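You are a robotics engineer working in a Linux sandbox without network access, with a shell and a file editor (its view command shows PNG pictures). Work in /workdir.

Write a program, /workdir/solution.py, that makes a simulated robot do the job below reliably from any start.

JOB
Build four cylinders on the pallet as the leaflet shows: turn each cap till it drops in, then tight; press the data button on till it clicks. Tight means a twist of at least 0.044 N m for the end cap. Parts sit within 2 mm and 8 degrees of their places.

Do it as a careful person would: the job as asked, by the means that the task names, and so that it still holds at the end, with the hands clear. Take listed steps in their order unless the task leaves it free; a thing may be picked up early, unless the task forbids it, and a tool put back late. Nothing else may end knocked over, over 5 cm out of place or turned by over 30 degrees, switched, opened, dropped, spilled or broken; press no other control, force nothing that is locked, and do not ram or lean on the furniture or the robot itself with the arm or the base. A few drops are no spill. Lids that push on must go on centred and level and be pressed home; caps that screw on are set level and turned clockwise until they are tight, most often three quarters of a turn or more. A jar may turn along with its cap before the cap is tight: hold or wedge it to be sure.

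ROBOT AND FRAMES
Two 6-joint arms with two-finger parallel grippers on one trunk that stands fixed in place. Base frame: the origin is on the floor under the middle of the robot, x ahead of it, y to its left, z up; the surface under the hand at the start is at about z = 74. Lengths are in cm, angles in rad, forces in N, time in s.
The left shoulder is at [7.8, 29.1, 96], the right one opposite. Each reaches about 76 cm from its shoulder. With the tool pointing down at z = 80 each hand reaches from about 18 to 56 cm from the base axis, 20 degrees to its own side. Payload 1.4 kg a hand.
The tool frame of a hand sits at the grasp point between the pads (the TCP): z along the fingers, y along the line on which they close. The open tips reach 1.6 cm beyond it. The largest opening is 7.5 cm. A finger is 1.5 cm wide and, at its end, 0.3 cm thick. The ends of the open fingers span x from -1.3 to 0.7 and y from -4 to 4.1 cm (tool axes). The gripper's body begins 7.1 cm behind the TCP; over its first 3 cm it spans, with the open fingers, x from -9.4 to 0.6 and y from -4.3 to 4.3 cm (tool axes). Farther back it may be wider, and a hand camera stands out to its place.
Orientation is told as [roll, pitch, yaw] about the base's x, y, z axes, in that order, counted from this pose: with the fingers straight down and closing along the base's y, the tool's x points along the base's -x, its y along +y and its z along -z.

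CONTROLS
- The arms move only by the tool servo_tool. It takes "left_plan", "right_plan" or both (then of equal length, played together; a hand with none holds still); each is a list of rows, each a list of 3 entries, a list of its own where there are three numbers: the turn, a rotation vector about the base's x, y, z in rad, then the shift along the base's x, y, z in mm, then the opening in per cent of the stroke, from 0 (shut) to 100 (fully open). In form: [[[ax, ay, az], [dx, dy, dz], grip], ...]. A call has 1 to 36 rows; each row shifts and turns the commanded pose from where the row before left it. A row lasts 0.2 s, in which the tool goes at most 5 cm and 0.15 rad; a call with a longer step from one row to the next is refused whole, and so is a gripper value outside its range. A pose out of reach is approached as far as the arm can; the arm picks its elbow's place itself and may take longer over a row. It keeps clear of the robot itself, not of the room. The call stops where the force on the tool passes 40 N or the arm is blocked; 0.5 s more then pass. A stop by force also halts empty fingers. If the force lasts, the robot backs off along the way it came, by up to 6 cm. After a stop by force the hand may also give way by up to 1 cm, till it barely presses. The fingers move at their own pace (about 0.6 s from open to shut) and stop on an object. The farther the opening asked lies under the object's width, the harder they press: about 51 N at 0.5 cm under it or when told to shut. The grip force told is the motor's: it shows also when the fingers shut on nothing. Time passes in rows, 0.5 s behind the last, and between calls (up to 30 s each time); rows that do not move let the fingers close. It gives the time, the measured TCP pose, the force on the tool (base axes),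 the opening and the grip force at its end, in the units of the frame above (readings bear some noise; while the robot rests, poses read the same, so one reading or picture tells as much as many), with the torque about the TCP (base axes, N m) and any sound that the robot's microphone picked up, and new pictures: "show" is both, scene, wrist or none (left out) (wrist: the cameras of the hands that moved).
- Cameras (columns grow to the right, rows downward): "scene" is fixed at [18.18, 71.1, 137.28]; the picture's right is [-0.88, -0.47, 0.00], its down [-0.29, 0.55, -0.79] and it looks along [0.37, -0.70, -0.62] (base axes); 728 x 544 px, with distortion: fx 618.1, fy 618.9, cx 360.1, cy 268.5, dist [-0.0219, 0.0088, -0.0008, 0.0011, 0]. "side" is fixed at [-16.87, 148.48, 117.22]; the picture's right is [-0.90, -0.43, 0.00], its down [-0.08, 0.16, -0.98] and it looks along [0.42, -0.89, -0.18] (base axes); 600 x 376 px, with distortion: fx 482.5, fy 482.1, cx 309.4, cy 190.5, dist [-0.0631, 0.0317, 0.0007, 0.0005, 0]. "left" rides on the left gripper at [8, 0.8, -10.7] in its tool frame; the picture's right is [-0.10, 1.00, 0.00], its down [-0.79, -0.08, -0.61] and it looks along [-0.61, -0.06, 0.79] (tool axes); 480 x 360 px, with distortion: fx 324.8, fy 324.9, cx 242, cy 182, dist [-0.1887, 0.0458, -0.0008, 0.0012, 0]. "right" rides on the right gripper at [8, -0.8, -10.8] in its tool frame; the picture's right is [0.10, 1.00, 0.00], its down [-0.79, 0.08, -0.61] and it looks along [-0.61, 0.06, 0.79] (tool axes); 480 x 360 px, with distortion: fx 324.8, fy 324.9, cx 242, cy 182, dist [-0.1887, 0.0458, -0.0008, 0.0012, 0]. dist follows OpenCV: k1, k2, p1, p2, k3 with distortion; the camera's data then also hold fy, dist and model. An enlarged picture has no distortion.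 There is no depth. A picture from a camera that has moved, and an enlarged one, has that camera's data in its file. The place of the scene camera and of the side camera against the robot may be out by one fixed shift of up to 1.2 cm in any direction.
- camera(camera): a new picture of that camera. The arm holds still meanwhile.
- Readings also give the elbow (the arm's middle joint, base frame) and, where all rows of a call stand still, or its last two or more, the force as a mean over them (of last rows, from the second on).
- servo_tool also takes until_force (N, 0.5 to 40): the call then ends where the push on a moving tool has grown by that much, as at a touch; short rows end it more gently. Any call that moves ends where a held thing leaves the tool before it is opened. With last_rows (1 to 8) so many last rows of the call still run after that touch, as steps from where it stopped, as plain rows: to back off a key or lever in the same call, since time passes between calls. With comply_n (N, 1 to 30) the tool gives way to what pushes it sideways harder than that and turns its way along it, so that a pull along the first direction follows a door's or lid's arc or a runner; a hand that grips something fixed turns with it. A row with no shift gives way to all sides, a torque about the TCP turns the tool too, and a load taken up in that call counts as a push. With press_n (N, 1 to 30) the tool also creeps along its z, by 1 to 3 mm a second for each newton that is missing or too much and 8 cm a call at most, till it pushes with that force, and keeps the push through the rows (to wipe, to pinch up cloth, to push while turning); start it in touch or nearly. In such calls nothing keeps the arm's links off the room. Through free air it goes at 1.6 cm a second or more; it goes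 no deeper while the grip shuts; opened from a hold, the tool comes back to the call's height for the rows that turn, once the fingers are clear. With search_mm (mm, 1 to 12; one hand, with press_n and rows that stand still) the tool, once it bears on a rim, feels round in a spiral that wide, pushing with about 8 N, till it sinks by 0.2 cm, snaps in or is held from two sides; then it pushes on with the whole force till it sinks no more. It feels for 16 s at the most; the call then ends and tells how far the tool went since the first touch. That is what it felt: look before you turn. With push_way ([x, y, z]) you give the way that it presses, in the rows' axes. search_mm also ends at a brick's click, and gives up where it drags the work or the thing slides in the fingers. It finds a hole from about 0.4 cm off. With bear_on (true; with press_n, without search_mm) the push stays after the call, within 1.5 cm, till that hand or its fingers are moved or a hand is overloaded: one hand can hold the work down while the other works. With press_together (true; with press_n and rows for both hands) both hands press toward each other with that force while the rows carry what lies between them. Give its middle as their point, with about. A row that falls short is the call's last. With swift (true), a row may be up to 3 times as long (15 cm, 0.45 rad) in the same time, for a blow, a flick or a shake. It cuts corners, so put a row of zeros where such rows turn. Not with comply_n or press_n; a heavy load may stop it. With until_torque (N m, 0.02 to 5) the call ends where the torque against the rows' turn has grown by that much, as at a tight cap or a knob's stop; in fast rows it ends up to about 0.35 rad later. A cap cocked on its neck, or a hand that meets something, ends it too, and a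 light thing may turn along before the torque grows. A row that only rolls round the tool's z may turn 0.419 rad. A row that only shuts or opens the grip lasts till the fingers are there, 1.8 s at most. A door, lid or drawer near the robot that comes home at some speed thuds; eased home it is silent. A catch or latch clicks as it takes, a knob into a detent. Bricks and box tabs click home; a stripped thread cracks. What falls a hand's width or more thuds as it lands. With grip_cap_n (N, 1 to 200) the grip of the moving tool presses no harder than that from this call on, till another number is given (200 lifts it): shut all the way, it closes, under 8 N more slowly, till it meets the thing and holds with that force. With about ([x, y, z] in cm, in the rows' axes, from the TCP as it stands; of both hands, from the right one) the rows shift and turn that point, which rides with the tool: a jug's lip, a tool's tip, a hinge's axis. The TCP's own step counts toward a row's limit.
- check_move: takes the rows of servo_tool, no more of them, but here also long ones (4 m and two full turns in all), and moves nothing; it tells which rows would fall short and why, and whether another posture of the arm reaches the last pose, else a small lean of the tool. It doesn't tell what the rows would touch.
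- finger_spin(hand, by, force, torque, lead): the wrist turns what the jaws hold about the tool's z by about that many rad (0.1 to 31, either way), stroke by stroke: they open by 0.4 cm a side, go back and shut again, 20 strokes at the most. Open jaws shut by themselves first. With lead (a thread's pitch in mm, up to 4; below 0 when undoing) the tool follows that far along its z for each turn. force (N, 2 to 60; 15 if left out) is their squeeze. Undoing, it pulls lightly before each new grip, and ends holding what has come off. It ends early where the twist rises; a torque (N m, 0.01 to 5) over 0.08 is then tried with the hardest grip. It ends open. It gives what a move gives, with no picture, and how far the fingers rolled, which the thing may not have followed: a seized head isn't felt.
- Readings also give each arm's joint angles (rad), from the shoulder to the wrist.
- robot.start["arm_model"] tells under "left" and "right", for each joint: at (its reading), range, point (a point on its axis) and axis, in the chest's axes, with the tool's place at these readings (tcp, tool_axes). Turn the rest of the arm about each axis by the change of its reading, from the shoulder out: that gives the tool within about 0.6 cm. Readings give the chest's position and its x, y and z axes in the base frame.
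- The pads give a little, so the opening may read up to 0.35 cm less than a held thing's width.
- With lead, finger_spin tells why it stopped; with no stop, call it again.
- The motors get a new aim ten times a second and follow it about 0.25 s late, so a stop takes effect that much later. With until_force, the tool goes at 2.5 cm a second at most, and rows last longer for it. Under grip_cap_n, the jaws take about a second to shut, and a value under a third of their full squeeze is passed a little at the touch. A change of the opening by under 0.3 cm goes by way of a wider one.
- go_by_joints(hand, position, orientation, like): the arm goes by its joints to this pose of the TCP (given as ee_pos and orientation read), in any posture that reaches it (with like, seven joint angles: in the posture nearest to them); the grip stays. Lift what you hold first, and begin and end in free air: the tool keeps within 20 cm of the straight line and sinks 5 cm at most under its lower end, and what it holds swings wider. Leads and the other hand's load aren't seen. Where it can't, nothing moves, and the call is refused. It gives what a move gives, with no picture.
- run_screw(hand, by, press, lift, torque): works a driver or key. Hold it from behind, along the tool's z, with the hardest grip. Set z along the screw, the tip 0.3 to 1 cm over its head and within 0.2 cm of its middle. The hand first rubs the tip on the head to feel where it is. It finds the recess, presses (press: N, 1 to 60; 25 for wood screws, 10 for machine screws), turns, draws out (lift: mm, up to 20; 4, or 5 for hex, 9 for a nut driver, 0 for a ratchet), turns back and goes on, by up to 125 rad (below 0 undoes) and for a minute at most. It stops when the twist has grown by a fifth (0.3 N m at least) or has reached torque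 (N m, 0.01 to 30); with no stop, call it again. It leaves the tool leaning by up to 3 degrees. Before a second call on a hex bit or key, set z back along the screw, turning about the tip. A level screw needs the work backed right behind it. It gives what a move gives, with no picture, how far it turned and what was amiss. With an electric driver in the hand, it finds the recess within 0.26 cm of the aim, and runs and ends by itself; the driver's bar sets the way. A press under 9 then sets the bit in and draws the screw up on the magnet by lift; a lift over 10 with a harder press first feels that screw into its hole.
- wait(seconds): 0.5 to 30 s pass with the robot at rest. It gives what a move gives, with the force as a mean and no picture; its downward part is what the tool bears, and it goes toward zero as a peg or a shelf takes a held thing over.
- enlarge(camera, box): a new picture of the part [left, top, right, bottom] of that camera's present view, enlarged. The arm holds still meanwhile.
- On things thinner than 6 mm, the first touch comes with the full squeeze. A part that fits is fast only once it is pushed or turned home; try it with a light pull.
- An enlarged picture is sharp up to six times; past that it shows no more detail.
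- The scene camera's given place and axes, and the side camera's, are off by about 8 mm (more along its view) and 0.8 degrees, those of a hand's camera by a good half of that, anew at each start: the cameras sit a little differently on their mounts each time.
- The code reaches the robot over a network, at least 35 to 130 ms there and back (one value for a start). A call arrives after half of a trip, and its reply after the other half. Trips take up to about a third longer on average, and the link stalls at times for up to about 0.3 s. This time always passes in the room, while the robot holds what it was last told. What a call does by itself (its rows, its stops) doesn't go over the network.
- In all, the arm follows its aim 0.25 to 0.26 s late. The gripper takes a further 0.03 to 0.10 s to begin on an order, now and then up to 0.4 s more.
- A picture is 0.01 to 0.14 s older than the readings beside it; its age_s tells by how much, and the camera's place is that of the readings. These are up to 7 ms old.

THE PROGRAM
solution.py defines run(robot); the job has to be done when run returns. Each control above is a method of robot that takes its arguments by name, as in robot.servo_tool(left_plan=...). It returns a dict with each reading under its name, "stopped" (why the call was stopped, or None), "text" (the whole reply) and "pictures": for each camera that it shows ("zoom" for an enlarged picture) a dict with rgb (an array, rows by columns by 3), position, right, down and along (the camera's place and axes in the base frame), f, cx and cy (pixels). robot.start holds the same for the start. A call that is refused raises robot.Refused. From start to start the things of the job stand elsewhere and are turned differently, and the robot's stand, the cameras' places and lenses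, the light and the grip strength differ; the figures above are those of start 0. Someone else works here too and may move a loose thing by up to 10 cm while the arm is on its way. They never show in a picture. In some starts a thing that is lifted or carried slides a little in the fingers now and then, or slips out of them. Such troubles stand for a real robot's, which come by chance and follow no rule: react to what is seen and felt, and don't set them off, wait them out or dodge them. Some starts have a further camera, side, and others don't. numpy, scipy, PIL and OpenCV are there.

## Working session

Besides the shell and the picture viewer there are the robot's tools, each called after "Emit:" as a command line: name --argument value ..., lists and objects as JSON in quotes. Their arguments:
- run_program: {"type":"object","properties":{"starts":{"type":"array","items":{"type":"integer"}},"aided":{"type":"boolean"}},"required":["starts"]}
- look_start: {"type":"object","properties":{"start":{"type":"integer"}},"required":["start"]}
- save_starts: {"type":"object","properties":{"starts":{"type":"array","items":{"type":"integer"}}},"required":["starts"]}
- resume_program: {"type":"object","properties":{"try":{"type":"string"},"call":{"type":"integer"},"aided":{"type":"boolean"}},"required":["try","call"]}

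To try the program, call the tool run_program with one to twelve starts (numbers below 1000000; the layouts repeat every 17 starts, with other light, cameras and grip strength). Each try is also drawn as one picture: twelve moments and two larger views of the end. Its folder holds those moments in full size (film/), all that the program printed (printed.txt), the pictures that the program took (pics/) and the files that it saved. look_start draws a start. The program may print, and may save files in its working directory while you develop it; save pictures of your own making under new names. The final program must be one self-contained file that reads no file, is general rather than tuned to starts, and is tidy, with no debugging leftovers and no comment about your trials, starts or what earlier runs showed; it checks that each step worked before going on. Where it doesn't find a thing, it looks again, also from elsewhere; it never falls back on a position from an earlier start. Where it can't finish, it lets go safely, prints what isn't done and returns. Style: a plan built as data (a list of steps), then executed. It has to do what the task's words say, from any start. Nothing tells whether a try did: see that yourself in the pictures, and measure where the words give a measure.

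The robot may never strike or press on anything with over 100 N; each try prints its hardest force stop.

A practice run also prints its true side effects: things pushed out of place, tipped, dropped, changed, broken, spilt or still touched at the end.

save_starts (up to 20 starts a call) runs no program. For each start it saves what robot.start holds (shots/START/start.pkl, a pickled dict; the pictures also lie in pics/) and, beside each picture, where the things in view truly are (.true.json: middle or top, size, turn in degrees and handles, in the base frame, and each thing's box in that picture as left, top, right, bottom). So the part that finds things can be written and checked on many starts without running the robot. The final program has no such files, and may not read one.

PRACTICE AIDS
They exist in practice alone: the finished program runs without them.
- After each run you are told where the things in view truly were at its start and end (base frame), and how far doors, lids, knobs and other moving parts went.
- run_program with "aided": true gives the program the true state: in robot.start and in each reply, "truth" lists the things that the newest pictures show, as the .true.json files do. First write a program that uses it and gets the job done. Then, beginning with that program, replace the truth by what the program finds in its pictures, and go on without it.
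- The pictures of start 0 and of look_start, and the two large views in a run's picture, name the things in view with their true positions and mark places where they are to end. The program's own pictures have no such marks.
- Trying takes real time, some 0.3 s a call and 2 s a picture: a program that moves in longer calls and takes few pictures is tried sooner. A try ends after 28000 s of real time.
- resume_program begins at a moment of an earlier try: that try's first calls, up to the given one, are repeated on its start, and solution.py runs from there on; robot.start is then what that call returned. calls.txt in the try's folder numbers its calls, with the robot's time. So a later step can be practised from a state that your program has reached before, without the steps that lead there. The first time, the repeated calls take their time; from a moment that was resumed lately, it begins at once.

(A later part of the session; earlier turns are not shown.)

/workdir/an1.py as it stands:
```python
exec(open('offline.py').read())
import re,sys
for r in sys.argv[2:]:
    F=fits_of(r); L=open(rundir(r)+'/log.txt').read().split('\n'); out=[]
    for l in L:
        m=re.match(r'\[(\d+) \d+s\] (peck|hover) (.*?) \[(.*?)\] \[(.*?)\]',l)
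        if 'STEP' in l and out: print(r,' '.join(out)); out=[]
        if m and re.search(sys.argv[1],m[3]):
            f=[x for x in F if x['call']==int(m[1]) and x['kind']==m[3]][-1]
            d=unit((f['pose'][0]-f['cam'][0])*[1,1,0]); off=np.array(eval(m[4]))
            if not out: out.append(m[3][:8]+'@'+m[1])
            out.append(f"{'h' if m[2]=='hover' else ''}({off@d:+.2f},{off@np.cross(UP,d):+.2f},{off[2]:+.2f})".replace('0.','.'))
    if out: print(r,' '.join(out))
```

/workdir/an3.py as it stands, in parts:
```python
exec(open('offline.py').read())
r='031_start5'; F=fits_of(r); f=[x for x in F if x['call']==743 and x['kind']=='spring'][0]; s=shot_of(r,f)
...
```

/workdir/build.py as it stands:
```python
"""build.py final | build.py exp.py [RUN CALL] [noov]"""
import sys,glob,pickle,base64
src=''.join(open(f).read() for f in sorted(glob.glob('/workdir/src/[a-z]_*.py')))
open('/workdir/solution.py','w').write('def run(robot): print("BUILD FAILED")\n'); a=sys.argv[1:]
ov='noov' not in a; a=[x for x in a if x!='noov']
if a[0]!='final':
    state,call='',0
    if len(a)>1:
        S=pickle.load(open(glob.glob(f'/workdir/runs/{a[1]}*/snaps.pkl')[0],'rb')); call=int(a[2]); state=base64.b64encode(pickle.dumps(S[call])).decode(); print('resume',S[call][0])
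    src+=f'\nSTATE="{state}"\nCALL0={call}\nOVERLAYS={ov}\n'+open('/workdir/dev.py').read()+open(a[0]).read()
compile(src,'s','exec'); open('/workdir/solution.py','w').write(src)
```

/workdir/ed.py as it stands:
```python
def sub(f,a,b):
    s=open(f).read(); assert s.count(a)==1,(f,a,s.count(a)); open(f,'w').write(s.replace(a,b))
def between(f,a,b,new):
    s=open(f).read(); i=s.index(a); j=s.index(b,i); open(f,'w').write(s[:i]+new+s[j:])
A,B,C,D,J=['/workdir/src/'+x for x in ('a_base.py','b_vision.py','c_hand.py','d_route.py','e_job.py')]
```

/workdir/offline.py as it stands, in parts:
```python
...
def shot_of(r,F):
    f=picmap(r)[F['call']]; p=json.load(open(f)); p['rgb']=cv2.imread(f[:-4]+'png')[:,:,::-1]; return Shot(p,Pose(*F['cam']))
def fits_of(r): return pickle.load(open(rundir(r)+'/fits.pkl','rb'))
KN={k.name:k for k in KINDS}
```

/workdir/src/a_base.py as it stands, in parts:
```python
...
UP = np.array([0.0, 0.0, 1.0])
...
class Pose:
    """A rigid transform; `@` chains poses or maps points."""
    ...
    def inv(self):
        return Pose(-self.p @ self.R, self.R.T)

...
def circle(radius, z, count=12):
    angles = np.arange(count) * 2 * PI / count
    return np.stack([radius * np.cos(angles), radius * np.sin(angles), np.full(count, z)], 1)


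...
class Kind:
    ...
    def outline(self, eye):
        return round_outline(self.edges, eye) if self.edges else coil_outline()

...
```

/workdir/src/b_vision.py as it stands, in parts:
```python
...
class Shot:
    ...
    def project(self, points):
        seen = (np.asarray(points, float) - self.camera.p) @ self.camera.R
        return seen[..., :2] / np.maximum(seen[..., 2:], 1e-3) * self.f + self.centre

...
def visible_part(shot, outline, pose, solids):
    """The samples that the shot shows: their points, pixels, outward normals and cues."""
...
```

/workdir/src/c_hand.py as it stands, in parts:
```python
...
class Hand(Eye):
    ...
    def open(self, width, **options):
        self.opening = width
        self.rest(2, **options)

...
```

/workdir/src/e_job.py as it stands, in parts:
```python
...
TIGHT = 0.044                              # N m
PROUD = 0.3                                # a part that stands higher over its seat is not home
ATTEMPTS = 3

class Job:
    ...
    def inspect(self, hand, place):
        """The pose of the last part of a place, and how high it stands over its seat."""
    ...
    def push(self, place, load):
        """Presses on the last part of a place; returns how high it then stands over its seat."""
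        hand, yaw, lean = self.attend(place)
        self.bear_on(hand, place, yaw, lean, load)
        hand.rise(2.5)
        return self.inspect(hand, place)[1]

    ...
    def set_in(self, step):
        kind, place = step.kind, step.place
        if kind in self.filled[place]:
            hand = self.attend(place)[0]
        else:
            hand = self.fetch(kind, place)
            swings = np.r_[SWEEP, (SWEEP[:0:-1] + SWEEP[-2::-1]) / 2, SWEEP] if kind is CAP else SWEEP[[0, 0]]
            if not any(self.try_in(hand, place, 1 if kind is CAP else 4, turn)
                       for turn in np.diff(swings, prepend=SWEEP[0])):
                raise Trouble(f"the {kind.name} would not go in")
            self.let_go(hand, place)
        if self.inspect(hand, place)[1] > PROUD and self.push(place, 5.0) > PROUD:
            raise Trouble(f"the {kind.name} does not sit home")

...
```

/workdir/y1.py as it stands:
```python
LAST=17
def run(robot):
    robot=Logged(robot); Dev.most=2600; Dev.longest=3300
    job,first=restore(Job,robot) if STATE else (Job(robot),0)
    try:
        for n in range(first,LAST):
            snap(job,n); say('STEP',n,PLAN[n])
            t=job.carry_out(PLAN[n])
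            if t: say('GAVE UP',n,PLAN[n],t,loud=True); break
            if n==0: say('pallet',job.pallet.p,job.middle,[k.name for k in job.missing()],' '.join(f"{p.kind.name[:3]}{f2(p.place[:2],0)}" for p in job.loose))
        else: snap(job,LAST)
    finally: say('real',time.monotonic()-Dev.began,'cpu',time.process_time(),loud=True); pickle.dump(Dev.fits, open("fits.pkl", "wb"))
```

```bash
cd /workdir; grep -E 'hover|peck|inspect|pressed|TROUBLE|fit [0-9]+ spring' runs/032_start1/log.txt | cut -c1-150 | head -48; n=$(grep -m1 inspect runs/032_start1/log.txt | sed 's/\[\([0-9]*\) .*/\1/'); ls runs/032_start1/o${n}*
```

```text
[387 424s]   fit 387 spring [23.11,-6.13,74.39] moved [-0.09,0.61,0.39] tilt [-0.0,0.1] q 0.84 240
[389 425s]   fit 389 spring [22.91,-6.18,73.98] moved [-0.19,-0.07,-0.02] tilt [-0.2,0.4] q 0.85 240
[393 431s]   fit 393 spring [22.78,-5.65,75.96] moved [0.1,0.08,0.03] tilt [0.1,-0.7] q 0.86 222
[397 434s]   fit 397 spring [42.09,8.21,83.23] moved [0.02,-0.01,-0.03] tilt [-1.1,0.1] q 0.84 222
[400 439s]   fit 400 spring [42.01,7.08,80.24] moved [0.04,-0.01,-0.03] tilt [-0.4,0.2] q 0.73 224
[400 439s] hover spring [0.33,0.43,0.28] [-0.44,0.23] [0.0,0.0,0.0]
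[403 441s]   fit 403 spring [41.67,6.63,80.63] moved [-0.05,0.03,0.05] tilt [0.0,-0.3] q 0.74 223
[403 441s] hover spring [-0.01,0.01,0.69] [0.04,-0.26] [0.0,0.0,0.0]
[406 443s]   fit 406 spring [41.67,6.58,79.17] moved [0.01,-0.02,0.01] tilt [-0.3,0.8] q 0.83 149
[406 443s] peck spring [0.01,-0.04,-0.78] [-0.28,0.79] barrel z78.7 y-162 t0
[410 447s]   fit 410 spring [41.62,6.6,78.51] moved [-0.1,-0.02,0.36] tilt [0.3,0.8] q 0.82 84
[410 447s]   fit 410 spring [41.62,6.6,78.53] moved [-0.1,-0.02,-0.32] tilt [-0.1,0.8] q 0.82 87
[410 447s]   fit 410 spring [41.65,6.58,79.25] moved [-0.06,-0.04,-0.3] tilt [0.1,1.9] q 0.31 173
[410 447s]   fit 410 spring [41.59,6.64,79.83] moved [-0.13,0.02,-0.42] tilt [-2.6,2.0] q 0.22 240
[410 447s] inspect spring [-0.1,-0.02,0.38] [-0.06,0.81] 0.82 87 barrel z78.7 y-162 t0
[414 449s]   fit 414 spring [41.62,6.56,78.54] moved [-0.09,-0.0,0.39] tilt [-0.0,0.5] q 0.81 89
[414 449s]   fit 414 spring [41.63,6.56,78.55] moved [-0.09,-0.0,-0.3] tilt [-0.3,0.6] q 0.8 91
[414 449s]   fit 414 spring [41.63,6.55,79.09] moved [-0.08,-0.01,-0.46] tilt [-0.1,1.2] q 0.34 156
[414 449s]   fit 414 spring [41.57,6.6,79.88] moved [-0.14,0.04,-0.37] tilt [-4.1,1.4] q 0.27 240
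[414 449s] inspect spring [-0.09,-0.0,0.4] [-0.32,0.59] 0.8 91 barrel z78.7 y-162 t0
[417 453s]   fit 417 spring [41.63,6.63,78.54] moved [-0.13,-0.04,0.39] tilt [0.3,0.5] q 0.8 87
[417 453s]   fit 417 spring [41.64,6.63,78.55] moved [-0.13,-0.04,-0.3] tilt [-0.1,0.5] q 0.79 90
[417 453s]   fit 417 spring [41.67,6.6,79.26] moved [-0.09,-0.06,-0.29] tilt [0.3,1.8] q 0.31 174
[417 453s]   fit 417 spring [41.59,6.67,79.88] moved [-0.17,0.0,-0.37] tilt [-4.0,1.6] q 0.26 240
[417 453s] inspect spring [-0.13,-0.04,0.39] [0.26,0.53] 0.8 87 barrel z78.7 y-162 t0
[418 456s] pressed 5.0 [-0.25,0.03,-0.28] [0.8, -0.6, 4.8] 
[421 458s]   fit 421 spring [41.55,6.52,78.54] moved [-0.12,-0.02,0.39] tilt [0.4,1.0] q 0.81 88
[421 458s]   fit 421 spring [41.57,6.52,78.54] moved [-0.11,-0.03,-0.31] tilt [-0.1,1.1] q 0.8 89
[421 458s]   fit 421 spring [41.57,6.52,79.24] moved [-0.1,-0.03,-0.31] tilt [0.3,1.8] q 0.31 170
[421 458s]   fit 421 spring [41.6,6.53,79.91] moved [-0.07,-0.02,-0.34] tilt [-3.0,-1.8] q 0.27 211
[421 458s] inspect spring [-0.12,-0.02,0.39] [0.43,1.05] 0.81 88 barrel z78.7 y-162 t0
[421 458s] TROUBLE the spring does not sit home
[431 471s]   fit 431 spring [41.68,6.68,78.54] moved [-0.08,-0.01,0.39] tilt [-0.3,0.7] q 0.81 89
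[431 471s]   fit 431 spring [41.68,6.68,78.56] moved [-0.08,-0.0,-0.29] tilt [-0.4,0.7] q 0.79 91
[431 471s]   fit 431 spring [41.68,6.68,79.12] moved [-0.08,-0.01,-0.43] tilt [-0.3,1.2] q 0.34 160
[431 471s]   fit 431 spring [41.63,6.73,79.88] moved [-0.14,0.05,-0.37] tilt [-3.4,1.8] q 0.25 240
[431 471s] inspect spring [-0.08,-0.01,0.39] [-0.32,0.7] 0.81 89 barrel z78.7 y-162 t0
[435 474s]   fit 435 spring [41.6,6.59,78.54] moved [-0.11,-0.01,0.39] tilt [-0.0,0.7] q 0.77 88
[435 474s]   fit 435 spring [41.6,6.6,78.55] moved [-0.11,-0.01,-0.3] tilt [-0.2,0.7] q 0.77 91
[435 474s]   fit 435 spring [41.61,6.59,79.13] moved [-0.11,-0.01,-0.42] tilt [-0.1,1.4] q 0.33 162
[435 474s]   fit 435 spring [41.58,6.62,79.84] moved [-0.14,0.02,-0.41] tilt [-4.2,1.9] q 0.27 240
[435 474s] inspect spring [-0.11,-0.01,0.4] [-0.23,0.73] 0.77 91 barrel z78.7 y-162 t0
[438 478s]   fit 438 spring [41.59,6.55,78.5] moved [-0.09,-0.03,0.35] tilt [-0.1,0.9] q 0.84 83
[438 478s]   fit 438 spring [41.6,6.55,78.51] moved [-0.09,-0.03,-0.34] tilt [-0.6,1.0] q 0.82 85
[438 478s]   fit 438 spring [41.6,6.55,79.2] moved [-0.08,-0.04,-0.35] tilt [0.3,2.0] q 0.32 167
[438 478s]   fit 438 spring [41.62,6.56,79.88] moved [-0.07,-0.02,-0.37] tilt [-3.1,-2.0] q 0.23 233
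[438 478s] inspect spring [-0.09,-0.03,0.35] [-0.15,0.92] 0.84 83 barrel z78.7 y-162 t0
[439 481s] pressed 5.0 [-0.18,0.24,-0.33] [-4.9, 2.0, 3.5] 
runs/032_start1/o410_spring.jpg
```

```bash
cd /workdir && cat > an4.py <<'E'
exec(open('offline.py').read())
import sys
ims=[]
r=sys.argv[1]; F=fits_of(r)
for c in map(int,sys.argv[2:]):
    f=max([x for x in F if x['call']==c and x['kind']!='pallet'],key=lambda x:x['q']); kind=KN[f['kind']]
    s=shot_of(r,f); S=Pose(*f['pose']); px=s.project(S@(UP*kind.height)); k=4 if kind.radius<1.5 else 2
    im=cv2.resize(s.rgb*1.4,None,fx=k,fy=k,interpolation=cv2.INTER_CUBIC).clip(0,255).astype(np.uint8)[:,:,::-1].copy()
    for a in visible_part(s,kind.outline(S.inv()@s.camera.p),S,f['solids'])[1]: cv2.circle(im,tuple(int(q) for q in (a*k+(k-1)/2).round()),2,(255,255,0),-1)
    x,y=(px*k).astype(int); im=cv2.copyMakeBorder(im,400,400,400,400,0)[y+400-300:y+400+300,x+400-300:x+400+300].copy()
    cv2.putText(im,str(c),(5,25),0,1,(255,255,255),2); ims.append(im)
ims+=[ims[0]*0]*(-len(ims)%3)
cv2.imwrite('m.png',np.vstack([np.hstack(ims[i:i+3]) for i in range(0,len(ims),3)]))
E
python3 an4.py 032_start1 410 417 438
```

```text
(no output)
```

View /workdir/m.png

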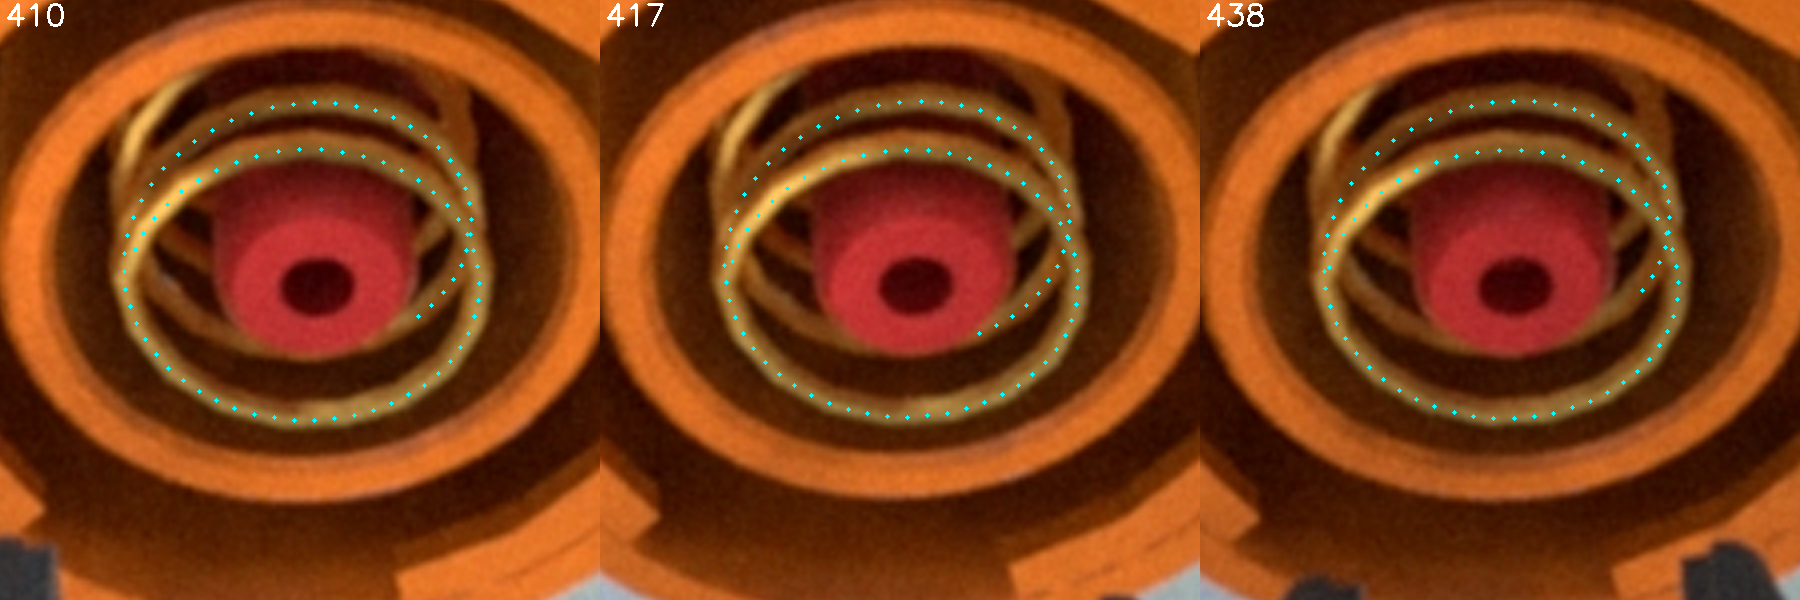

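```bash
cd /workdir && nproc && python3 - <<'E'
exec(open('ed.py').read())
sub(J,'''        if self.inspect(hand, place)[1] > PROUD and self.push(place, 5.0) > PROUD:
''','''        play = 0.15 + 0.25 * (kind.mouth - kind.seat)
        if self.inspect(hand, place)[1] > play and self.push(place, 5.0) > play:
''')
sub(J,'PROUD = 0.3                                # a part that stands higher over its seat is not home\n','')
E
sed -i 's/^LAST=17/LAST=23/' y1.py; python3 build.py y1.py noov
```

```text
2
```

Emit:
run_program --starts '[1,2,5,7,10,13]' --aided true

```text
start 1: the program ran to its end; ended at 858 s after 839 calls; force stops 0; side effects: none; picture: runs/033_start1/film.png
truly, at the start (base frame, cm): workpiece pallet middle [38.8, 2.5, 76.4], turned 180.0 degrees; wide-bore barrel middle [59.3, 31.4, 75.2], turned 114.0 degrees; large piston middle [27.4, 3.2, 75.1], turned -11.0 degrees; coil spring middle [41.3, -16.9, 74.8], turned -116.0 degrees; narrow-bore barrel middle [49.9, -1.1, 75.2], turned -154.0 degrees; small piston middle [31.2, 21.0, 75.1], turned -62.0 degrees; coil spring middle [24.6, 10.5, 74.8], turned -156.0 degrees; wide-bore barrel middle [39.2, 24.8, 75.2], turned 6.0 degrees; large piston middle [35.5, 16.1, 75.1], turned -171.0 degrees; coil spring middle [52.3, -24.5, 74.8], turned -53.0 degrees; narrow-bore barrel middle [31.3, 35.1, 75.2], turned 41.0 degrees; small piston middle [48.7, 14.5, 75.1], turned -66.0 degrees; coil spring middle [24.4, -4.3, 74.8], turned -3.0 degrees; end cap middle [41.7, -29.7, 74.4], turned 56.0 degrees; end cap middle [25.6, -10.3, 74.4], turned 16.0 degrees; end cap middle [27.9, -26.3, 74.4], turned 64.0 degrees
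truly, at the end (base frame, cm): workpiece pallet middle [38.8, 2.5, 76.4], turned -180.0 degrees; wide-bore barrel middle [35.5, -3.1, 78.7], turned 40.0 degrees; large piston middle [42.1, 8.1, 78.8], turned 10.0 degrees; coil spring middle [35.6, -3.1, 79.0], turned -136.0 degrees; narrow-bore barrel middle [42.2, -3.1, 78.7], turned 166.0 degrees; small piston middle [42.2, -3.0, 78.8], turned -86.0 degrees; coil spring middle [35.4, 8.0, 79.0], turned -131.0 degrees; wide-bore barrel middle [42.0, 8.1, 78.7], turned -14.0 degrees; large piston middle [35.5, -3.1, 78.8], turned 172.0 degrees; coil spring middle [42.3, -3.1, 79.0], turned -23.0 degrees; narrow-bore barrel middle [35.4, 8.1, 78.7], turned 9.0 degrees; small piston middle [35.4, 8.0, 78.8], turned -99.0 degrees; coil spring middle [42.0, 8.0, 79.0], turned 26.0 degrees; end cap middle [42.0, 8.1, 80.4], turned -171.0 degrees; end cap middle [25.6, -10.3, 74.4], turned 16.0 degrees; end cap middle [27.9, -26.3, 74.4], turned 64.0 degrees
wide-bore barrel at pocket 2: the wide-bore barrel is not where it was seen
large piston at pocket 1: the large piston is not seen in the fingers
large piston at pocket 2: the large piston would not go in
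end cap at pocket 1: the end cap does not sit home
end cap at pocket 1: the end cap does not sit home
end cap at pocket 1: the end cap does not sit home
[839 858s] GAVE UP 15 end cap at pocket 1 the end cap does not sit home
[839 858s] real 1081.67 cpu 133.36

start 2: the program ran to its end; ended at 471 s after 475 calls; force stops 0; side effects: wj barrel is still touched; picture: runs/033_start2/film.png
truly, at the start (base frame, cm): workpiece pallet middle [58.0, -9.3, 76.4], turned -174.0 degrees; wide-bore barrel middle [41.8, 6.0, 75.2], turned 60.0 degrees; large piston middle [39.9, -16.7, 75.1], turned -110.0 degrees; coil spring middle [52.4, 10.7, 74.8], turned 158.0 degrees; narrow-bore barrel middle [64.7, 23.3, 75.2], turned 112.0 degrees; small piston middle [46.1, -24.4, 75.1], turned 18.0 degrees; coil spring middle [54.4, -32.6, 74.8], turned 121.0 degrees; wide-bore barrel middle [52.1, 18.6, 75.2], turned 149.0 degrees; large piston middle [33.0, -19.5, 75.1], turned 27.0 degrees; coil spring middle [37.3, -32.6, 74.8], turned 11.0 degrees; narrow-bore barrel middle [34.9, 17.3, 75.2], turned 93.0 degrees; small piston middle [53.3, 6.3, 75.1], turned 170.0 degrees; coil spring middle [33.8, -11.3, 74.8], turned -152.0 degrees; end cap middle [44.1, -30.3, 74.4], turned 0.0 degrees; end cap middle [53.6, -38.9, 74.4], turned 6.0 degrees; end cap middle [41.0, -37.9, 74.4], turned -123.0 degrees
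truly, at the end (base frame, cm): workpiece pallet middle [58.0, -9.3, 76.4], turned -174.0 degrees; wide-bore barrel middle [58.5, -13.1, 84.9], turned 33.0 degrees; large piston middle [39.9, -16.7, 75.1], turned -110.0 degrees; coil spring middle [52.4, 10.7, 74.8], turned 158.0 degrees; narrow-bore barrel middle [54.1, -4.0, 78.7], turned 67.0 degrees; small piston middle [46.1, -24.4, 75.1], turned 18.0 degrees; coil spring middle [54.4, -32.6, 74.8], turned 121.0 degrees; wide-bore barrel middle [60.8, -3.4, 78.7], turned 116.0 degrees; large piston middle [33.0, -19.5, 75.1], turned 27.0 degrees; coil spring middle [37.3, -32.6, 74.8], turned 11.0 degrees; narrow-bore barrel middle [61.9, -14.4, 78.7], turned 49.0 degrees; small piston middle [53.3, 6.3, 75.1], turned 170.0 degrees; coil spring middle [33.8, -11.3, 74.8], turned -152.0 degrees; end cap middle [44.1, -30.3, 74.4], turned 0.0 degrees; end cap middle [53.6, -38.9, 74.4], turned 6.0 degrees; end cap middle [41.0, -37.9, 74.4], turned -123.0 degrees
narrow-bore barrel at pocket 4: the pallet is not where it was
wide-bore barrel at pocket 2: the pallet is not where it was
wide-bore barrel at pocket 2: the pallet is not where it was
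wide-bore barrel at pocket 2: the pallet is not where it was
[475 471s] GAVE UP 6 wide-bore barrel at pocket 2 the pallet is not where it was
[475 471s] real 639.1 cpu 55.55

start 5: the program ran to its end; ended at 991 s after 1086 calls; force stops 0; side effects: none; picture: runs/033_start5/film.png
truly, at the start (base frame, cm): workpiece pallet middle [38.3, -8.9, 76.4], turned 0.0 degrees; wide-bore barrel middle [39.9, 7.8, 75.2], turned -160.0 degrees; large piston middle [20.5, -17.5, 75.1], turned -20.0 degrees; coil spring middle [46.7, 3.7, 74.8], turned 42.0 degrees; narrow-bore barrel middle [53.6, 9.8, 75.2], turned -147.0 degrees; small piston middle [30.5, 7.6, 75.1], turned -8.0 degrees; coil spring middle [38.9, -41.7, 74.8], turned 119.0 degrees; wide-bore barrel middle [20.7, -11.0, 75.2], turned 87.0 degrees; large piston middle [30.3, 13.0, 75.1], turned -146.0 degrees; coil spring middle [45.9, -21.5, 74.8], turned -101.0 degrees; narrow-bore barrel middle [50.4, -6.8, 75.2], turned 159.0 degrees; small piston middle [23.5, 10.9, 75.1], turned 93.0 degrees; coil spring middle [30.3, -33.9, 74.8], turned -22.0 degrees; end cap middle [40.8, -27.4, 74.4], turned -167.0 degrees; end cap middle [43.9, -36.0, 74.4], turned 108.0 degrees; end cap middle [51.5, -18.2, 74.4], turned 54.0 degrees
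truly, at the end (base frame, cm): workpiece pallet middle [38.3, -8.9, 76.4], turned 0.0 degrees; wide-bore barrel middle [41.7, -3.4, 78.7], turned -170.0 degrees; large piston middle [35.0, -14.4, 78.8], turned -36.0 degrees; coil spring middle [35.1, -3.4, 79.0], turned 3.0 degrees; narrow-bore barrel middle [35.1, -3.4, 78.7], turned 171.0 degrees; small piston middle [41.6, -14.5, 78.8], turned -40.0 degrees; coil spring middle [35.0, -14.5, 79.0], turned 136.0 degrees; wide-bore barrel middle [34.9, -14.4, 78.7], turned 51.0 degrees; large piston middle [41.8, -3.4, 78.8], turned -168.0 degrees; coil spring middle [41.6, -14.5, 79.0], turned -76.0 degrees; narrow-bore barrel middle [41.6, -14.5, 78.7], turned -176.0 degrees; small piston middle [35.1, -3.4, 78.8], turned 55.0 degrees; coil spring middle [41.9, -3.5, 79.0], turned 26.0 degrees; end cap middle [37.9, -24.6, 74.4], turned -161.0 degrees; end cap middle [41.8, -3.5, 80.4], turned 93.0 degrees; end cap middle [51.5, -18.2, 74.4], turned 54.0 degrees
end cap at pocket 1: the end cap would not go in
end cap at pocket 1: the end cap would not go in
end cap at pocket 1: the end cap does not sit home
[1086 991s] GAVE UP 15 end cap at pocket 1 the end cap does not sit home
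[1086 991s] real 1404.7 cpu 161.11

start 7: the program ran to its end; ended at 1227 s after 1251 calls; force stops 0; side effects: none; picture: runs/033_start7/film.png
truly, at the start (base frame, cm): workpiece pallet middle [44.4, 13.4, 76.4], turned 173.0 degrees; wide-bore barrel middle [29.4, 18.8, 75.2], turned 148.0 degrees; large piston middle [49.2, 39.4, 75.1], turned 54.0 degrees; coil spring middle [38.3, -20.0, 74.8], turned 38.0 degrees; narrow-bore barrel middle [20.8, 15.0, 75.2], turned 49.0 degrees; small piston middle [25.1, 30.1, 75.1], turned -83.0 degrees; coil spring middle [36.3, -15.0, 74.8], turned -1.0 degrees; wide-bore barrel middle [47.3, 28.3, 75.2], turned 64.0 degrees; large piston middle [28.5, 13.5, 75.1], turned -178.0 degrees; coil spring middle [43.2, -3.8, 74.8], turned -101.0 degrees; narrow-bore barrel middle [26.3, 36.6, 75.2], turned 137.0 degrees; small piston middle [29.0, 3.8, 75.1], turned -91.0 degrees; coil spring middle [40.1, -14.5, 74.8], turned -110.0 degrees; end cap middle [24.9, -1.4, 74.4], turned 22.0 degrees; end cap middle [23.3, -13.4, 74.4], turned 86.0 degrees; end cap middle [20.2, 7.9, 74.4], turned -117.0 degrees
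truly, at the end (base frame, cm): workpiece pallet middle [44.4, 13.4, 76.4], turned 172.0 degrees; wide-bore barrel middle [40.3, 8.3, 78.7], turned 172.0 degrees; large piston middle [48.6, 18.6, 78.8], turned 32.0 degrees; coil spring middle [47.1, 7.5, 79.0], turned 97.0 degrees; narrow-bore barrel middle [41.9, 19.3, 78.7], turned 66.0 degrees; small piston middle [41.8, 19.3, 78.8], turned -101.0 degrees; coil spring middle [41.9, 19.3, 79.0], turned 12.0 degrees; wide-bore barrel middle [48.5, 18.5, 78.7], turned 45.0 degrees; large piston middle [40.3, 8.4, 78.8], turned -169.0 degrees; coil spring middle [48.7, 18.7, 79.0], turned -80.0 degrees; narrow-bore barrel middle [47.0, 7.5, 78.7], turned 45.0 degrees; small piston middle [47.0, 7.5, 78.8], turned -72.0 degrees; coil spring middle [40.4, 8.5, 79.0], turned -85.0 degrees; end cap middle [47.2, 7.5, 80.3], turned 110.0 degrees; end cap middle [23.3, -13.4, 74.4], turned 86.0 degrees; end cap middle [20.2, 7.9, 74.4], turned -117.0 degrees
large piston at pocket 2: the large piston would not go in
end cap at pocket 1: the left arm was stopped: stopped in row 16 (left hand): the arm was blocked (arm near the robot's body); the commanded pose is now the measured one
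end cap at pocket 1: the end cap would not go in
end cap at pocket 3: the end cap does not sit home
end cap at pocket 3: the end cap does not sit home
end cap at pocket 3: the end cap does not sit home
[1251 1226s] GAVE UP 17 end cap at pocket 3 the end cap does not sit home
[1251 1226s] real 1691.77 cpu 186.64

start 10: the program ran to its end; ended at 588 s after 590 calls; force stops 0; side effects: none; picture: runs/033_start10/film.png
truly, at the start (base frame, cm): workpiece pallet middle [38.5, -1.0, 76.4], turned -171.0 degrees; wide-bore barrel middle [27.2, 20.6, 75.2], turned 83.0 degrees; large piston middle [26.9, 3.5, 75.1], turned -82.0 degrees; coil spring middle [33.3, 21.9, 74.8], turned -148.0 degrees; narrow-bore barrel middle [55.7, 32.5, 75.2], turned -136.0 degrees; small piston middle [27.4, 27.2, 75.1], turned -106.0 degrees; coil spring middle [38.9, -20.7, 74.8], turned 157.0 degrees; wide-bore barrel middle [38.5, 23.5, 75.2], turned 92.0 degrees; large piston middle [59.6, 24.6, 75.1], turned 85.0 degrees; coil spring middle [22.0, -3.1, 74.8], turned -136.0 degrees; narrow-bore barrel middle [46.0, 20.1, 75.2], turned 87.0 degrees; small piston middle [29.3, 37.6, 75.1], turned 67.0 degrees; coil spring middle [18.9, 1.0, 74.8], turned 156.0 degrees; end cap middle [43.4, -33.2, 74.4], turned 91.0 degrees; end cap middle [51.7, -21.4, 74.4], turned -100.0 degrees; end cap middle [49.9, 2.9, 74.4], turned -15.0 degrees
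truly, at the end (base frame, cm): workpiece pallet middle [38.5, -1.0, 76.4], turned -171.0 degrees; wide-bore barrel middle [36.1, -7.1, 78.7], turned 70.0 degrees; large piston middle [36.1, -7.1, 78.8], turned -101.0 degrees; coil spring middle [33.3, 21.9, 74.8], turned -148.0 degrees; narrow-bore barrel middle [34.3, 3.9, 78.7], turned -95.0 degrees; small piston middle [34.3, 3.9, 78.8], turned -115.0 degrees; coil spring middle [38.9, -20.7, 74.8], turned 157.0 degrees; wide-bore barrel middle [40.9, 4.9, 78.7], turned 67.0 degrees; large piston middle [40.8, 4.9, 78.8], turned 58.0 degrees; coil spring middle [22.0, -3.1, 74.8], turned -136.0 degrees; narrow-bore barrel middle [42.7, -6.1, 78.7], turned 42.0 degrees; small piston middle [42.7, -6.0, 78.8], turned -46.0 degrees; coil spring middle [18.7, 7.9, 74.8], turned 150.0 degrees; end cap middle [43.4, -33.2, 74.4], turned 91.0 degrees; end cap middle [51.7, -21.4, 74.4], turned -100.0 degrees; end cap middle [49.9, 2.9, 74.4], turned -15.0 degrees
spring at pocket 1: the spring is not where it was seen
spring at pocket 1: the left arm was stopped: stopped in row 4 (left hand): the arm was blocked (arm near the robot's body); the commanded pose is now the measured one
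spring at pocket 1: the spring is not where it was seen
[590 585s] GAVE UP 11 spring at pocket 1 the spring is not where it was seen
[590 585s] real 780.48 cpu 86.91

start 13: the program ran to its end; ended at 831 s after 822 calls; force stops 0; side effects: none; picture: runs/033_start13/film.png
truly, at the start (base frame, cm): workpiece pallet middle [52.6, 6.5, 76.4], turned -96.0 degrees; wide-bore barrel middle [33.1, 26.9, 75.2], turned -96.0 degrees; large piston middle [39.4, 13.3, 75.1], turned 176.0 degrees; coil spring middle [31.3, 9.8, 74.8], turned -155.0 degrees; narrow-bore barrel middle [64.0, 23.3, 75.2], turned 106.0 degrees; small piston middle [38.9, 19.4, 75.1], turned 98.0 degrees; coil spring middle [38.3, 9.3, 74.8], turned 18.0 degrees; wide-bore barrel middle [50.7, -8.7, 75.2], turned -14.0 degrees; large piston middle [32.0, 18.4, 75.1], turned 116.0 degrees; coil spring middle [59.6, -16.9, 74.8], turned -31.0 degrees; narrow-bore barrel middle [50.1, 29.8, 75.2], turned 0.0 degrees; small piston middle [45.0, 22.4, 75.1], turned -172.0 degrees; coil spring middle [28.1, -20.9, 74.8], turned 0.0 degrees; end cap middle [43.6, -8.7, 74.4], turned -97.0 degrees; end cap middle [64.8, -16.2, 74.4], turned -96.0 degrees; end cap middle [58.6, -8.2, 74.4], turned 43.0 degrees
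truly, at the end (base frame, cm): workpiece pallet middle [52.6, 6.5, 76.4], turned -96.0 degrees; wide-bore barrel middle [47.3, 10.3, 78.7], turned -115.0 degrees; large piston middle [57.8, 2.6, 78.8], turned 173.0 degrees; coil spring middle [47.4, 10.4, 79.0], turned -142.0 degrees; narrow-bore barrel middle [58.5, 9.2, 78.7], turned 87.0 degrees; small piston middle [58.5, 9.2, 78.8], turned 94.0 degrees; coil spring middle [58.5, 9.2, 79.0], turned 32.0 degrees; wide-bore barrel middle [57.8, 2.7, 78.7], turned -14.0 degrees; large piston middle [47.3, 10.4, 78.8], turned 114.0 degrees; coil spring middle [46.7, 3.8, 79.0], turned 12.0 degrees; narrow-bore barrel middle [46.7, 3.7, 78.7], turned -31.0 degrees; small piston middle [46.7, 3.7, 78.8], turned 169.0 degrees; coil spring middle [57.7, 2.5, 79.0], turned 39.0 degrees; end cap middle [47.4, 10.3, 80.3], turned -32.0 degrees; end cap middle [64.8, -16.2, 74.4], turned -96.0 degrees; end cap middle [58.6, -8.2, 74.4], turned 43.0 degrees
end cap at pocket 1: the end cap is not where it was seen
end cap at pocket 1: the end cap does not sit home
end cap at pocket 1: the end cap does not sit home
[822 831s] GAVE UP 15 end cap at pocket 1 the end cap does not sit home
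[822 831s] real 1101.08 cpu 105.02
```

```bash
cd /workdir
cat > st.py <<'E'
import sys,glob,re
for r in sys.argv[1].split(','):
  for d in sorted(glob.glob(f'/workdir/runs/{r}*')):
    out=[];cur=None
    for l in open(d+'/log.txt'):
        m=re.match(r'\[(\d+) \d+s\] (\S+) (.*)',l)
        if not m: continue
        if m[2]=='STEP':
            w=m[3].split(); cur=[f"{w[0]}:{w[1][:3]}@{m[1]}",0,[],0]; out.append(cur)
        elif m[2]=='peck': cur[1]+=1
        elif m[2]=='hover': cur[3]+=1
        elif m[2]=='inspect':
            v=re.search(r'\[(.*?)\] \[(.*?)\] (\S+) (\d+)',m[3]); cur[2].append(f"z{v[1].split(',')[2]}".replace('0.','.'))
        elif m[2]=='TROUBLE': cur[2].append('!'+m[1])
    print(d.split('/')[-1],' | '.join(f"{a} h{h}p{b} {' '.join([x for x in c[:-1] if x[0]=='!']+c[-1:])}" for a,b,c,h in out))
E
python3 st.py 033; python3 an1.py cap 033_start1 033_start5 033_start7 033_start13 | sed 's/033_start//'
```

```text
033_start1 0:fin@0 h0p0  | 1:dat@77 h3p1 z.19 | 2:dat@107 h0p0 z.02 | 3:wid@118 h5p2 z.08 | 4:nar@156 h4p2 z.07 | 5:nar@192 h6p2 z.04 | 6:wid@251 h3p1 !258 z.05 | 7:lar@320 h13p4 !354 z.04 | 8:sma@418 h6p3 z.14 | 9:sma@463 h2p1 z.14 | 10:lar@489 h17p11 !563 z.11 | 11:spr@618 h3p1 z.37 | 12:spr@647 h4p1 z.19 | 13:spr@682 h3p1 z.19 | 14:spr@711 h5p1 z.39 | 15:end@746 h2p1 !799 !819 !839
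033_start10 0:fin@0 h0p0  | 1:dat@91 h2p1 z.13 | 2:dat@116 h0p0 z-.0 | 3:wid@127 h4p2 z.09 | 4:nar@162 h2p1 z.01 | 5:nar@189 h6p2 z.14 | 6:wid@247 h2p2 z.02 | 7:lar@279 h2p1 z.11 | 8:sma@317 h9p5 z.13 | 9:sma@398 h20p6 z.2 | 10:lar@496 h10p4 z.15 | 11:spr@557 h0p0 !565 !568 !590
033_start13 0:fin@0 h0p0  | 1:dat@64 h14p3 z.02 | 2:dat@133 h0p0 z.01 | 3:wid@144 h4p2 z.03 | 4:nar@178 h18p6 z.02 | 5:nar@273 h5p2 z.19 | 6:wid@311 h7p3 z.1 | 7:lar@359 h11p6 z.11 | 8:sma@430 h6p2 z.05 | 9:sma@470 h5p2 z.12 | 10:lar@510 h3p1 z.11 | 11:spr@541 h5p2 z.23 | 12:spr@578 h3p1 z.13 | 13:spr@608 h21p7 z.13 | 14:spr@713 h3p1 z.28 | 15:end@742 h2p1 !752 !802 !822
033_start2 0:fin@0 h0p0  | 1:dat@75 h4p1 z.03 | 2:dat@110 h0p0 z.04 | 3:wid@121 h16p4 z.02 | 4:nar@218 h17p4 z.05 | 5:nar@300 h7p3 !328 z.05 | 6:wid@397 h0p0 !408 !441 !475
033_start5 0:fin@0 h0p0  | 1:dat@73 h2p1 z.15 | 2:dat@98 h0p0 z.04 | 3:wid@109 h4p1 z.15 | 4:nar@143 h2p1 z.04 | 5:nar@170 h10p4 z.1 | 6:wid@231 h7p2 z.11 | 7:lar@277 h8p4 z.31 | 8:sma@331 h6p3 z.29 | 9:sma@375 h7p4 z.14 | 10:lar@425 h6p3 z.36 | 11:spr@468 h3p1 z.52 | 12:spr@497 h3p2 z.24 | 13:spr@529 h6p2 z.19 | 14:spr@571 h1p1 z.44 | 15:end@609 h83p26 !791 !983 !1086
033_start7 0:fin@0 h0p0  | 1:dat@98 h7p1 z.17 | 2:dat@156 h0p0 z.04 | 3:wid@167 h3p1 z.07 | 4:nar@195 h5p3 z.12 | 5:nar@235 h12p4 z.09 | 6:wid@300 h6p2 z.1 | 7:lar@340 h2p1 z.06 | 8:sma@368 h14p5 z.16 | 9:sma@447 h2p1 z.37 | 10:lar@473 h23p12 !562 z.12 | 11:spr@625 h5p1 z.3 | 12:spr@659 h3p1 z.27 | 13:spr@704 h5p2 z.12 | 14:spr@741 h6p1 z.5 | 15:end@779 h64p20 !781 !976 z.18 | 16:end@1136 h0p0 z.08 | 17:end@1164 h5p1 !1211 !1231 !1251
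1 end cap@778 h(+.42,+.32,+.37) h(+.06,-.00,+.46) (+.15,-.06,-.40)
5 end cap@625 h(+.34,+.29,+.47) h(-.03,-.03,+.42) (-.05,-.13,-.02) h(+.54,+.14,+1.28) h(-.04,-.07,+.41) (+.16,-.14,-.09) h(+.46,+.34,+1.49) h(+.04,-.01,+.66) (+.07,-.02,+.18) h(+.53,+.52,+1.43) h(+.07,-.12,+.26) h(+.16,-.09,+.30) h(-.04,+.02,+.42) (-.06,+.02,+.05) h(+.21,+.21,+1.59) h(+.02,+.09,+.36) h(-.03,-.04,+.36) (+.05,-.02,-.05) h(+.15,+.02,+1.47) h(+.02,-.11,+.37) h(+.00,-.09,+.43) (+.10,-.11,-.01) h(+.36,-.16,+1.42) h(-.18,-.04,+.45) h(-.07,-.08,+.45) h(+.13,+.01,+.45) h(-.05,+.08,+.40) (-.01,+.05,+.01) h(+.36,-.27,+1.41) h(-.08,-.01,+.43) (-.24,+.00,+.04) h(+.74,+.14,+1.41) h(-.19,-.06,+.46) h(+.07,-.11,+.47) h(-.19,-.06,+.15) h(+.28,-.08,+.63) h(-.11,+.14,+.41) h(+.05,+.10,+.43) (+.10,+.08,-.08) h(+.52,+.35,+1.59) h(+.00,+.05,+.28) (+.16,+.05,+.07) h(+.35,+.50,+1.47) h(+.11,+.05,+.42) h(+.02,-.07,+.35) (+.04,-.04,+.08) h(+.38,+.17,+.62) h(-.02,+.02,+.36) (-.08,-.04,-.02) h(+.55,+.06,+1.46) h(-.03,+.13,+.39) h(+.06,-.10,+.40) h(-.03,-.16,+.36) h(+.03,-.09,+.37) (+.04,-.12,-.02) h(+.39,+.39,+1.65) h(+.40,+.18,-.29) h(-.48,-.20,+.99) h(-.06,+.09,+.49) (+.09,+.11,+.19) h(+.45,+.62,+1.32) h(-.00,-.07,+.23) (+.07,+.04,+.10) h(+.18,+.10,+1.30) h(+.05,-.04,+.42) (+.15,+.04,+.05) h(-.01,-.07,+1.66) h(+.11,+.05,+.59) h(+.10,-.02,+.49) (+.19,-.04,-.01) h(+.31,-.20,+1.40) h(-.11,-.04,+.43) h(-.05,-.07,+.39) (-.01,-.13,+.05) h(+.49,-.25,+1.35) h(-.02,-.05,+.51) (-.22,-.05,+.04) h(+.55,+.10,+1.47) h(-.04,-.15,+.47) h(+.05,-.07,+.32) (+.04,-.09,+.06) h(+.54,+.43,+1.49) h(+.04,+.16,+.50) h(+.07,-.10,+.37) h(+.09,-.14,+.37) h(-.00,-.12,+.48) (+.00,-.13,+.06) h(+.31,+.64,+1.44) h(+.08,+.06,+.26) h(+.07,-.03,+.50) (+.14,+.04,+.09) h(-.20,-.06,+.48) h(+.12,-.14,+.54) h(-.07,-.02,+.40) (-.13,+.05,+.07) h(+.56,+.45,+1.17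) h(-.18,-.25,+.43) h(-.14,-.18,+.43) h(+.04,-.04,+.38) (+.19,-.08,+.08) h(+.41,+.67,+1.23) h(-.04,+.01,+.48) (+.00,+.01,+.12) h(+.52,+.35,+1.26) h(+.10,-.10,+.35) h(+.08,-.11,+.44) h(+.20,-.00,+.66) h(+.02,-.09,+.24) (+.30,-.05,-.57)
7 end cap@804 h(+.20,-.07,+.49) h(+.06,+.03,+.35) (+.35,-.13,+.16) h(+.42,+.15,+1.50) h(-.22,+.08,+.58) h(+.03,-.14,+.31) h(-.07,-.01,+.27) (+.41,-.14,+.26) h(+.45,+.28,+1.41) h(-.17,+.08,+.27) h(+.00,-.07,+.34) (+.40,+.07,+.20) h(+.29,+.42,+1.00) h(+.07,+.12,+.47) h(-.03,-.13,+.35) h(-.00,+.06,+.54) (+.23,+.25,+.08) h(+.31,+.08,+1.21) h(-.05,-.01,+.48) (+.05,-.05,-.10) h(+.54,-.02,+1.50) h(-.15,-.09,+.47) h(-.28,+.05,+.27) h(+.13,+.00,+.51) h(+.03,+.03,+.46) (+.63,+.07,+.16) h(+.43,-.34,+1.11) h(+.03,-.04,+.49) (+.48,-.27,+.22) h(+.26,-.40,+1.28) h(-.05,-.11,+.35) h(-.14,-.03,+.34) h(-.06,-.05,+.42) (+.00,-.16,+.17) h(+.27,+.34,+1.49) h(-.05,-.07,+.49) h(-.11,-.07,+.40) h(-.06,-.03,+.31) (+.42,-.17,+.22) h(+.42,+.38,+1.24) h(+.07,+.04,+.48) (+.20,+.12,+.18) h(+.30,+.43,+.91) h(-.02,-.21,+.41) h(-.02,+.13,+.43) h(-.02,+.14,+.46) h(-.10,+.06,+.27) (-.01,+.17,+.00) h(+.27,-.01,+.65) h(+.02,+.08,+.48) (+.04,+.06,-.03) h(+.38,+.39,+1.46) h(-.01,-.20,+.20) h(+.03,+.11,+.51) h(+.03,-.01,+.50) (+.10,-.04,+.01) h(+.43,+.34,+1.32) h(-.15,-.13,+.40) h(+.19,+.02,+.61) h(-.00,-.03,+.31) (+.02,-.01,+.09) h(+.19,+.55,+1.43) h(+.04,+.04,+.45) (+.03,+.02,+.07) h(+.57,-.09,+1.41) h(-.01,+.05,+.47) (+.03,+.07,+.10) h(+.74,-.23,+1.32) h(-.07,+.05,+.60) h(-.30,+.01,+.47) h(+.19,+.01,+.44) h(+.12,-.02,+.41) (+.11,-.02,+.07) h(+.44,-.22,+1.49) h(+.11,+.09,+.24) h(-.06,-.01,+.45) (-.21,+.00,-.07) h(+.25,-.37,+1.47) h(+.06,-.03,+.31) (+.10,-.05,+.03) h(+.54,+.16,+1.66) h(-.05,+.00,+.08) h(-.03,-.01,+.29) (-.09,-.05,-.26)
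7 end cap@1181 h(+.04,+.09,+.61) h(-.04,+.15,+.53) h(+.24,+.02,-.01) h(-.60,-.06,+1.28) h(+.10,+.03,+.28) (+.35,+.05,-.46)
13 end cap@781 h(+.40,+.30,+.45) h(+.05,+.03,+.46) (+.52,-.04,-.61)
```

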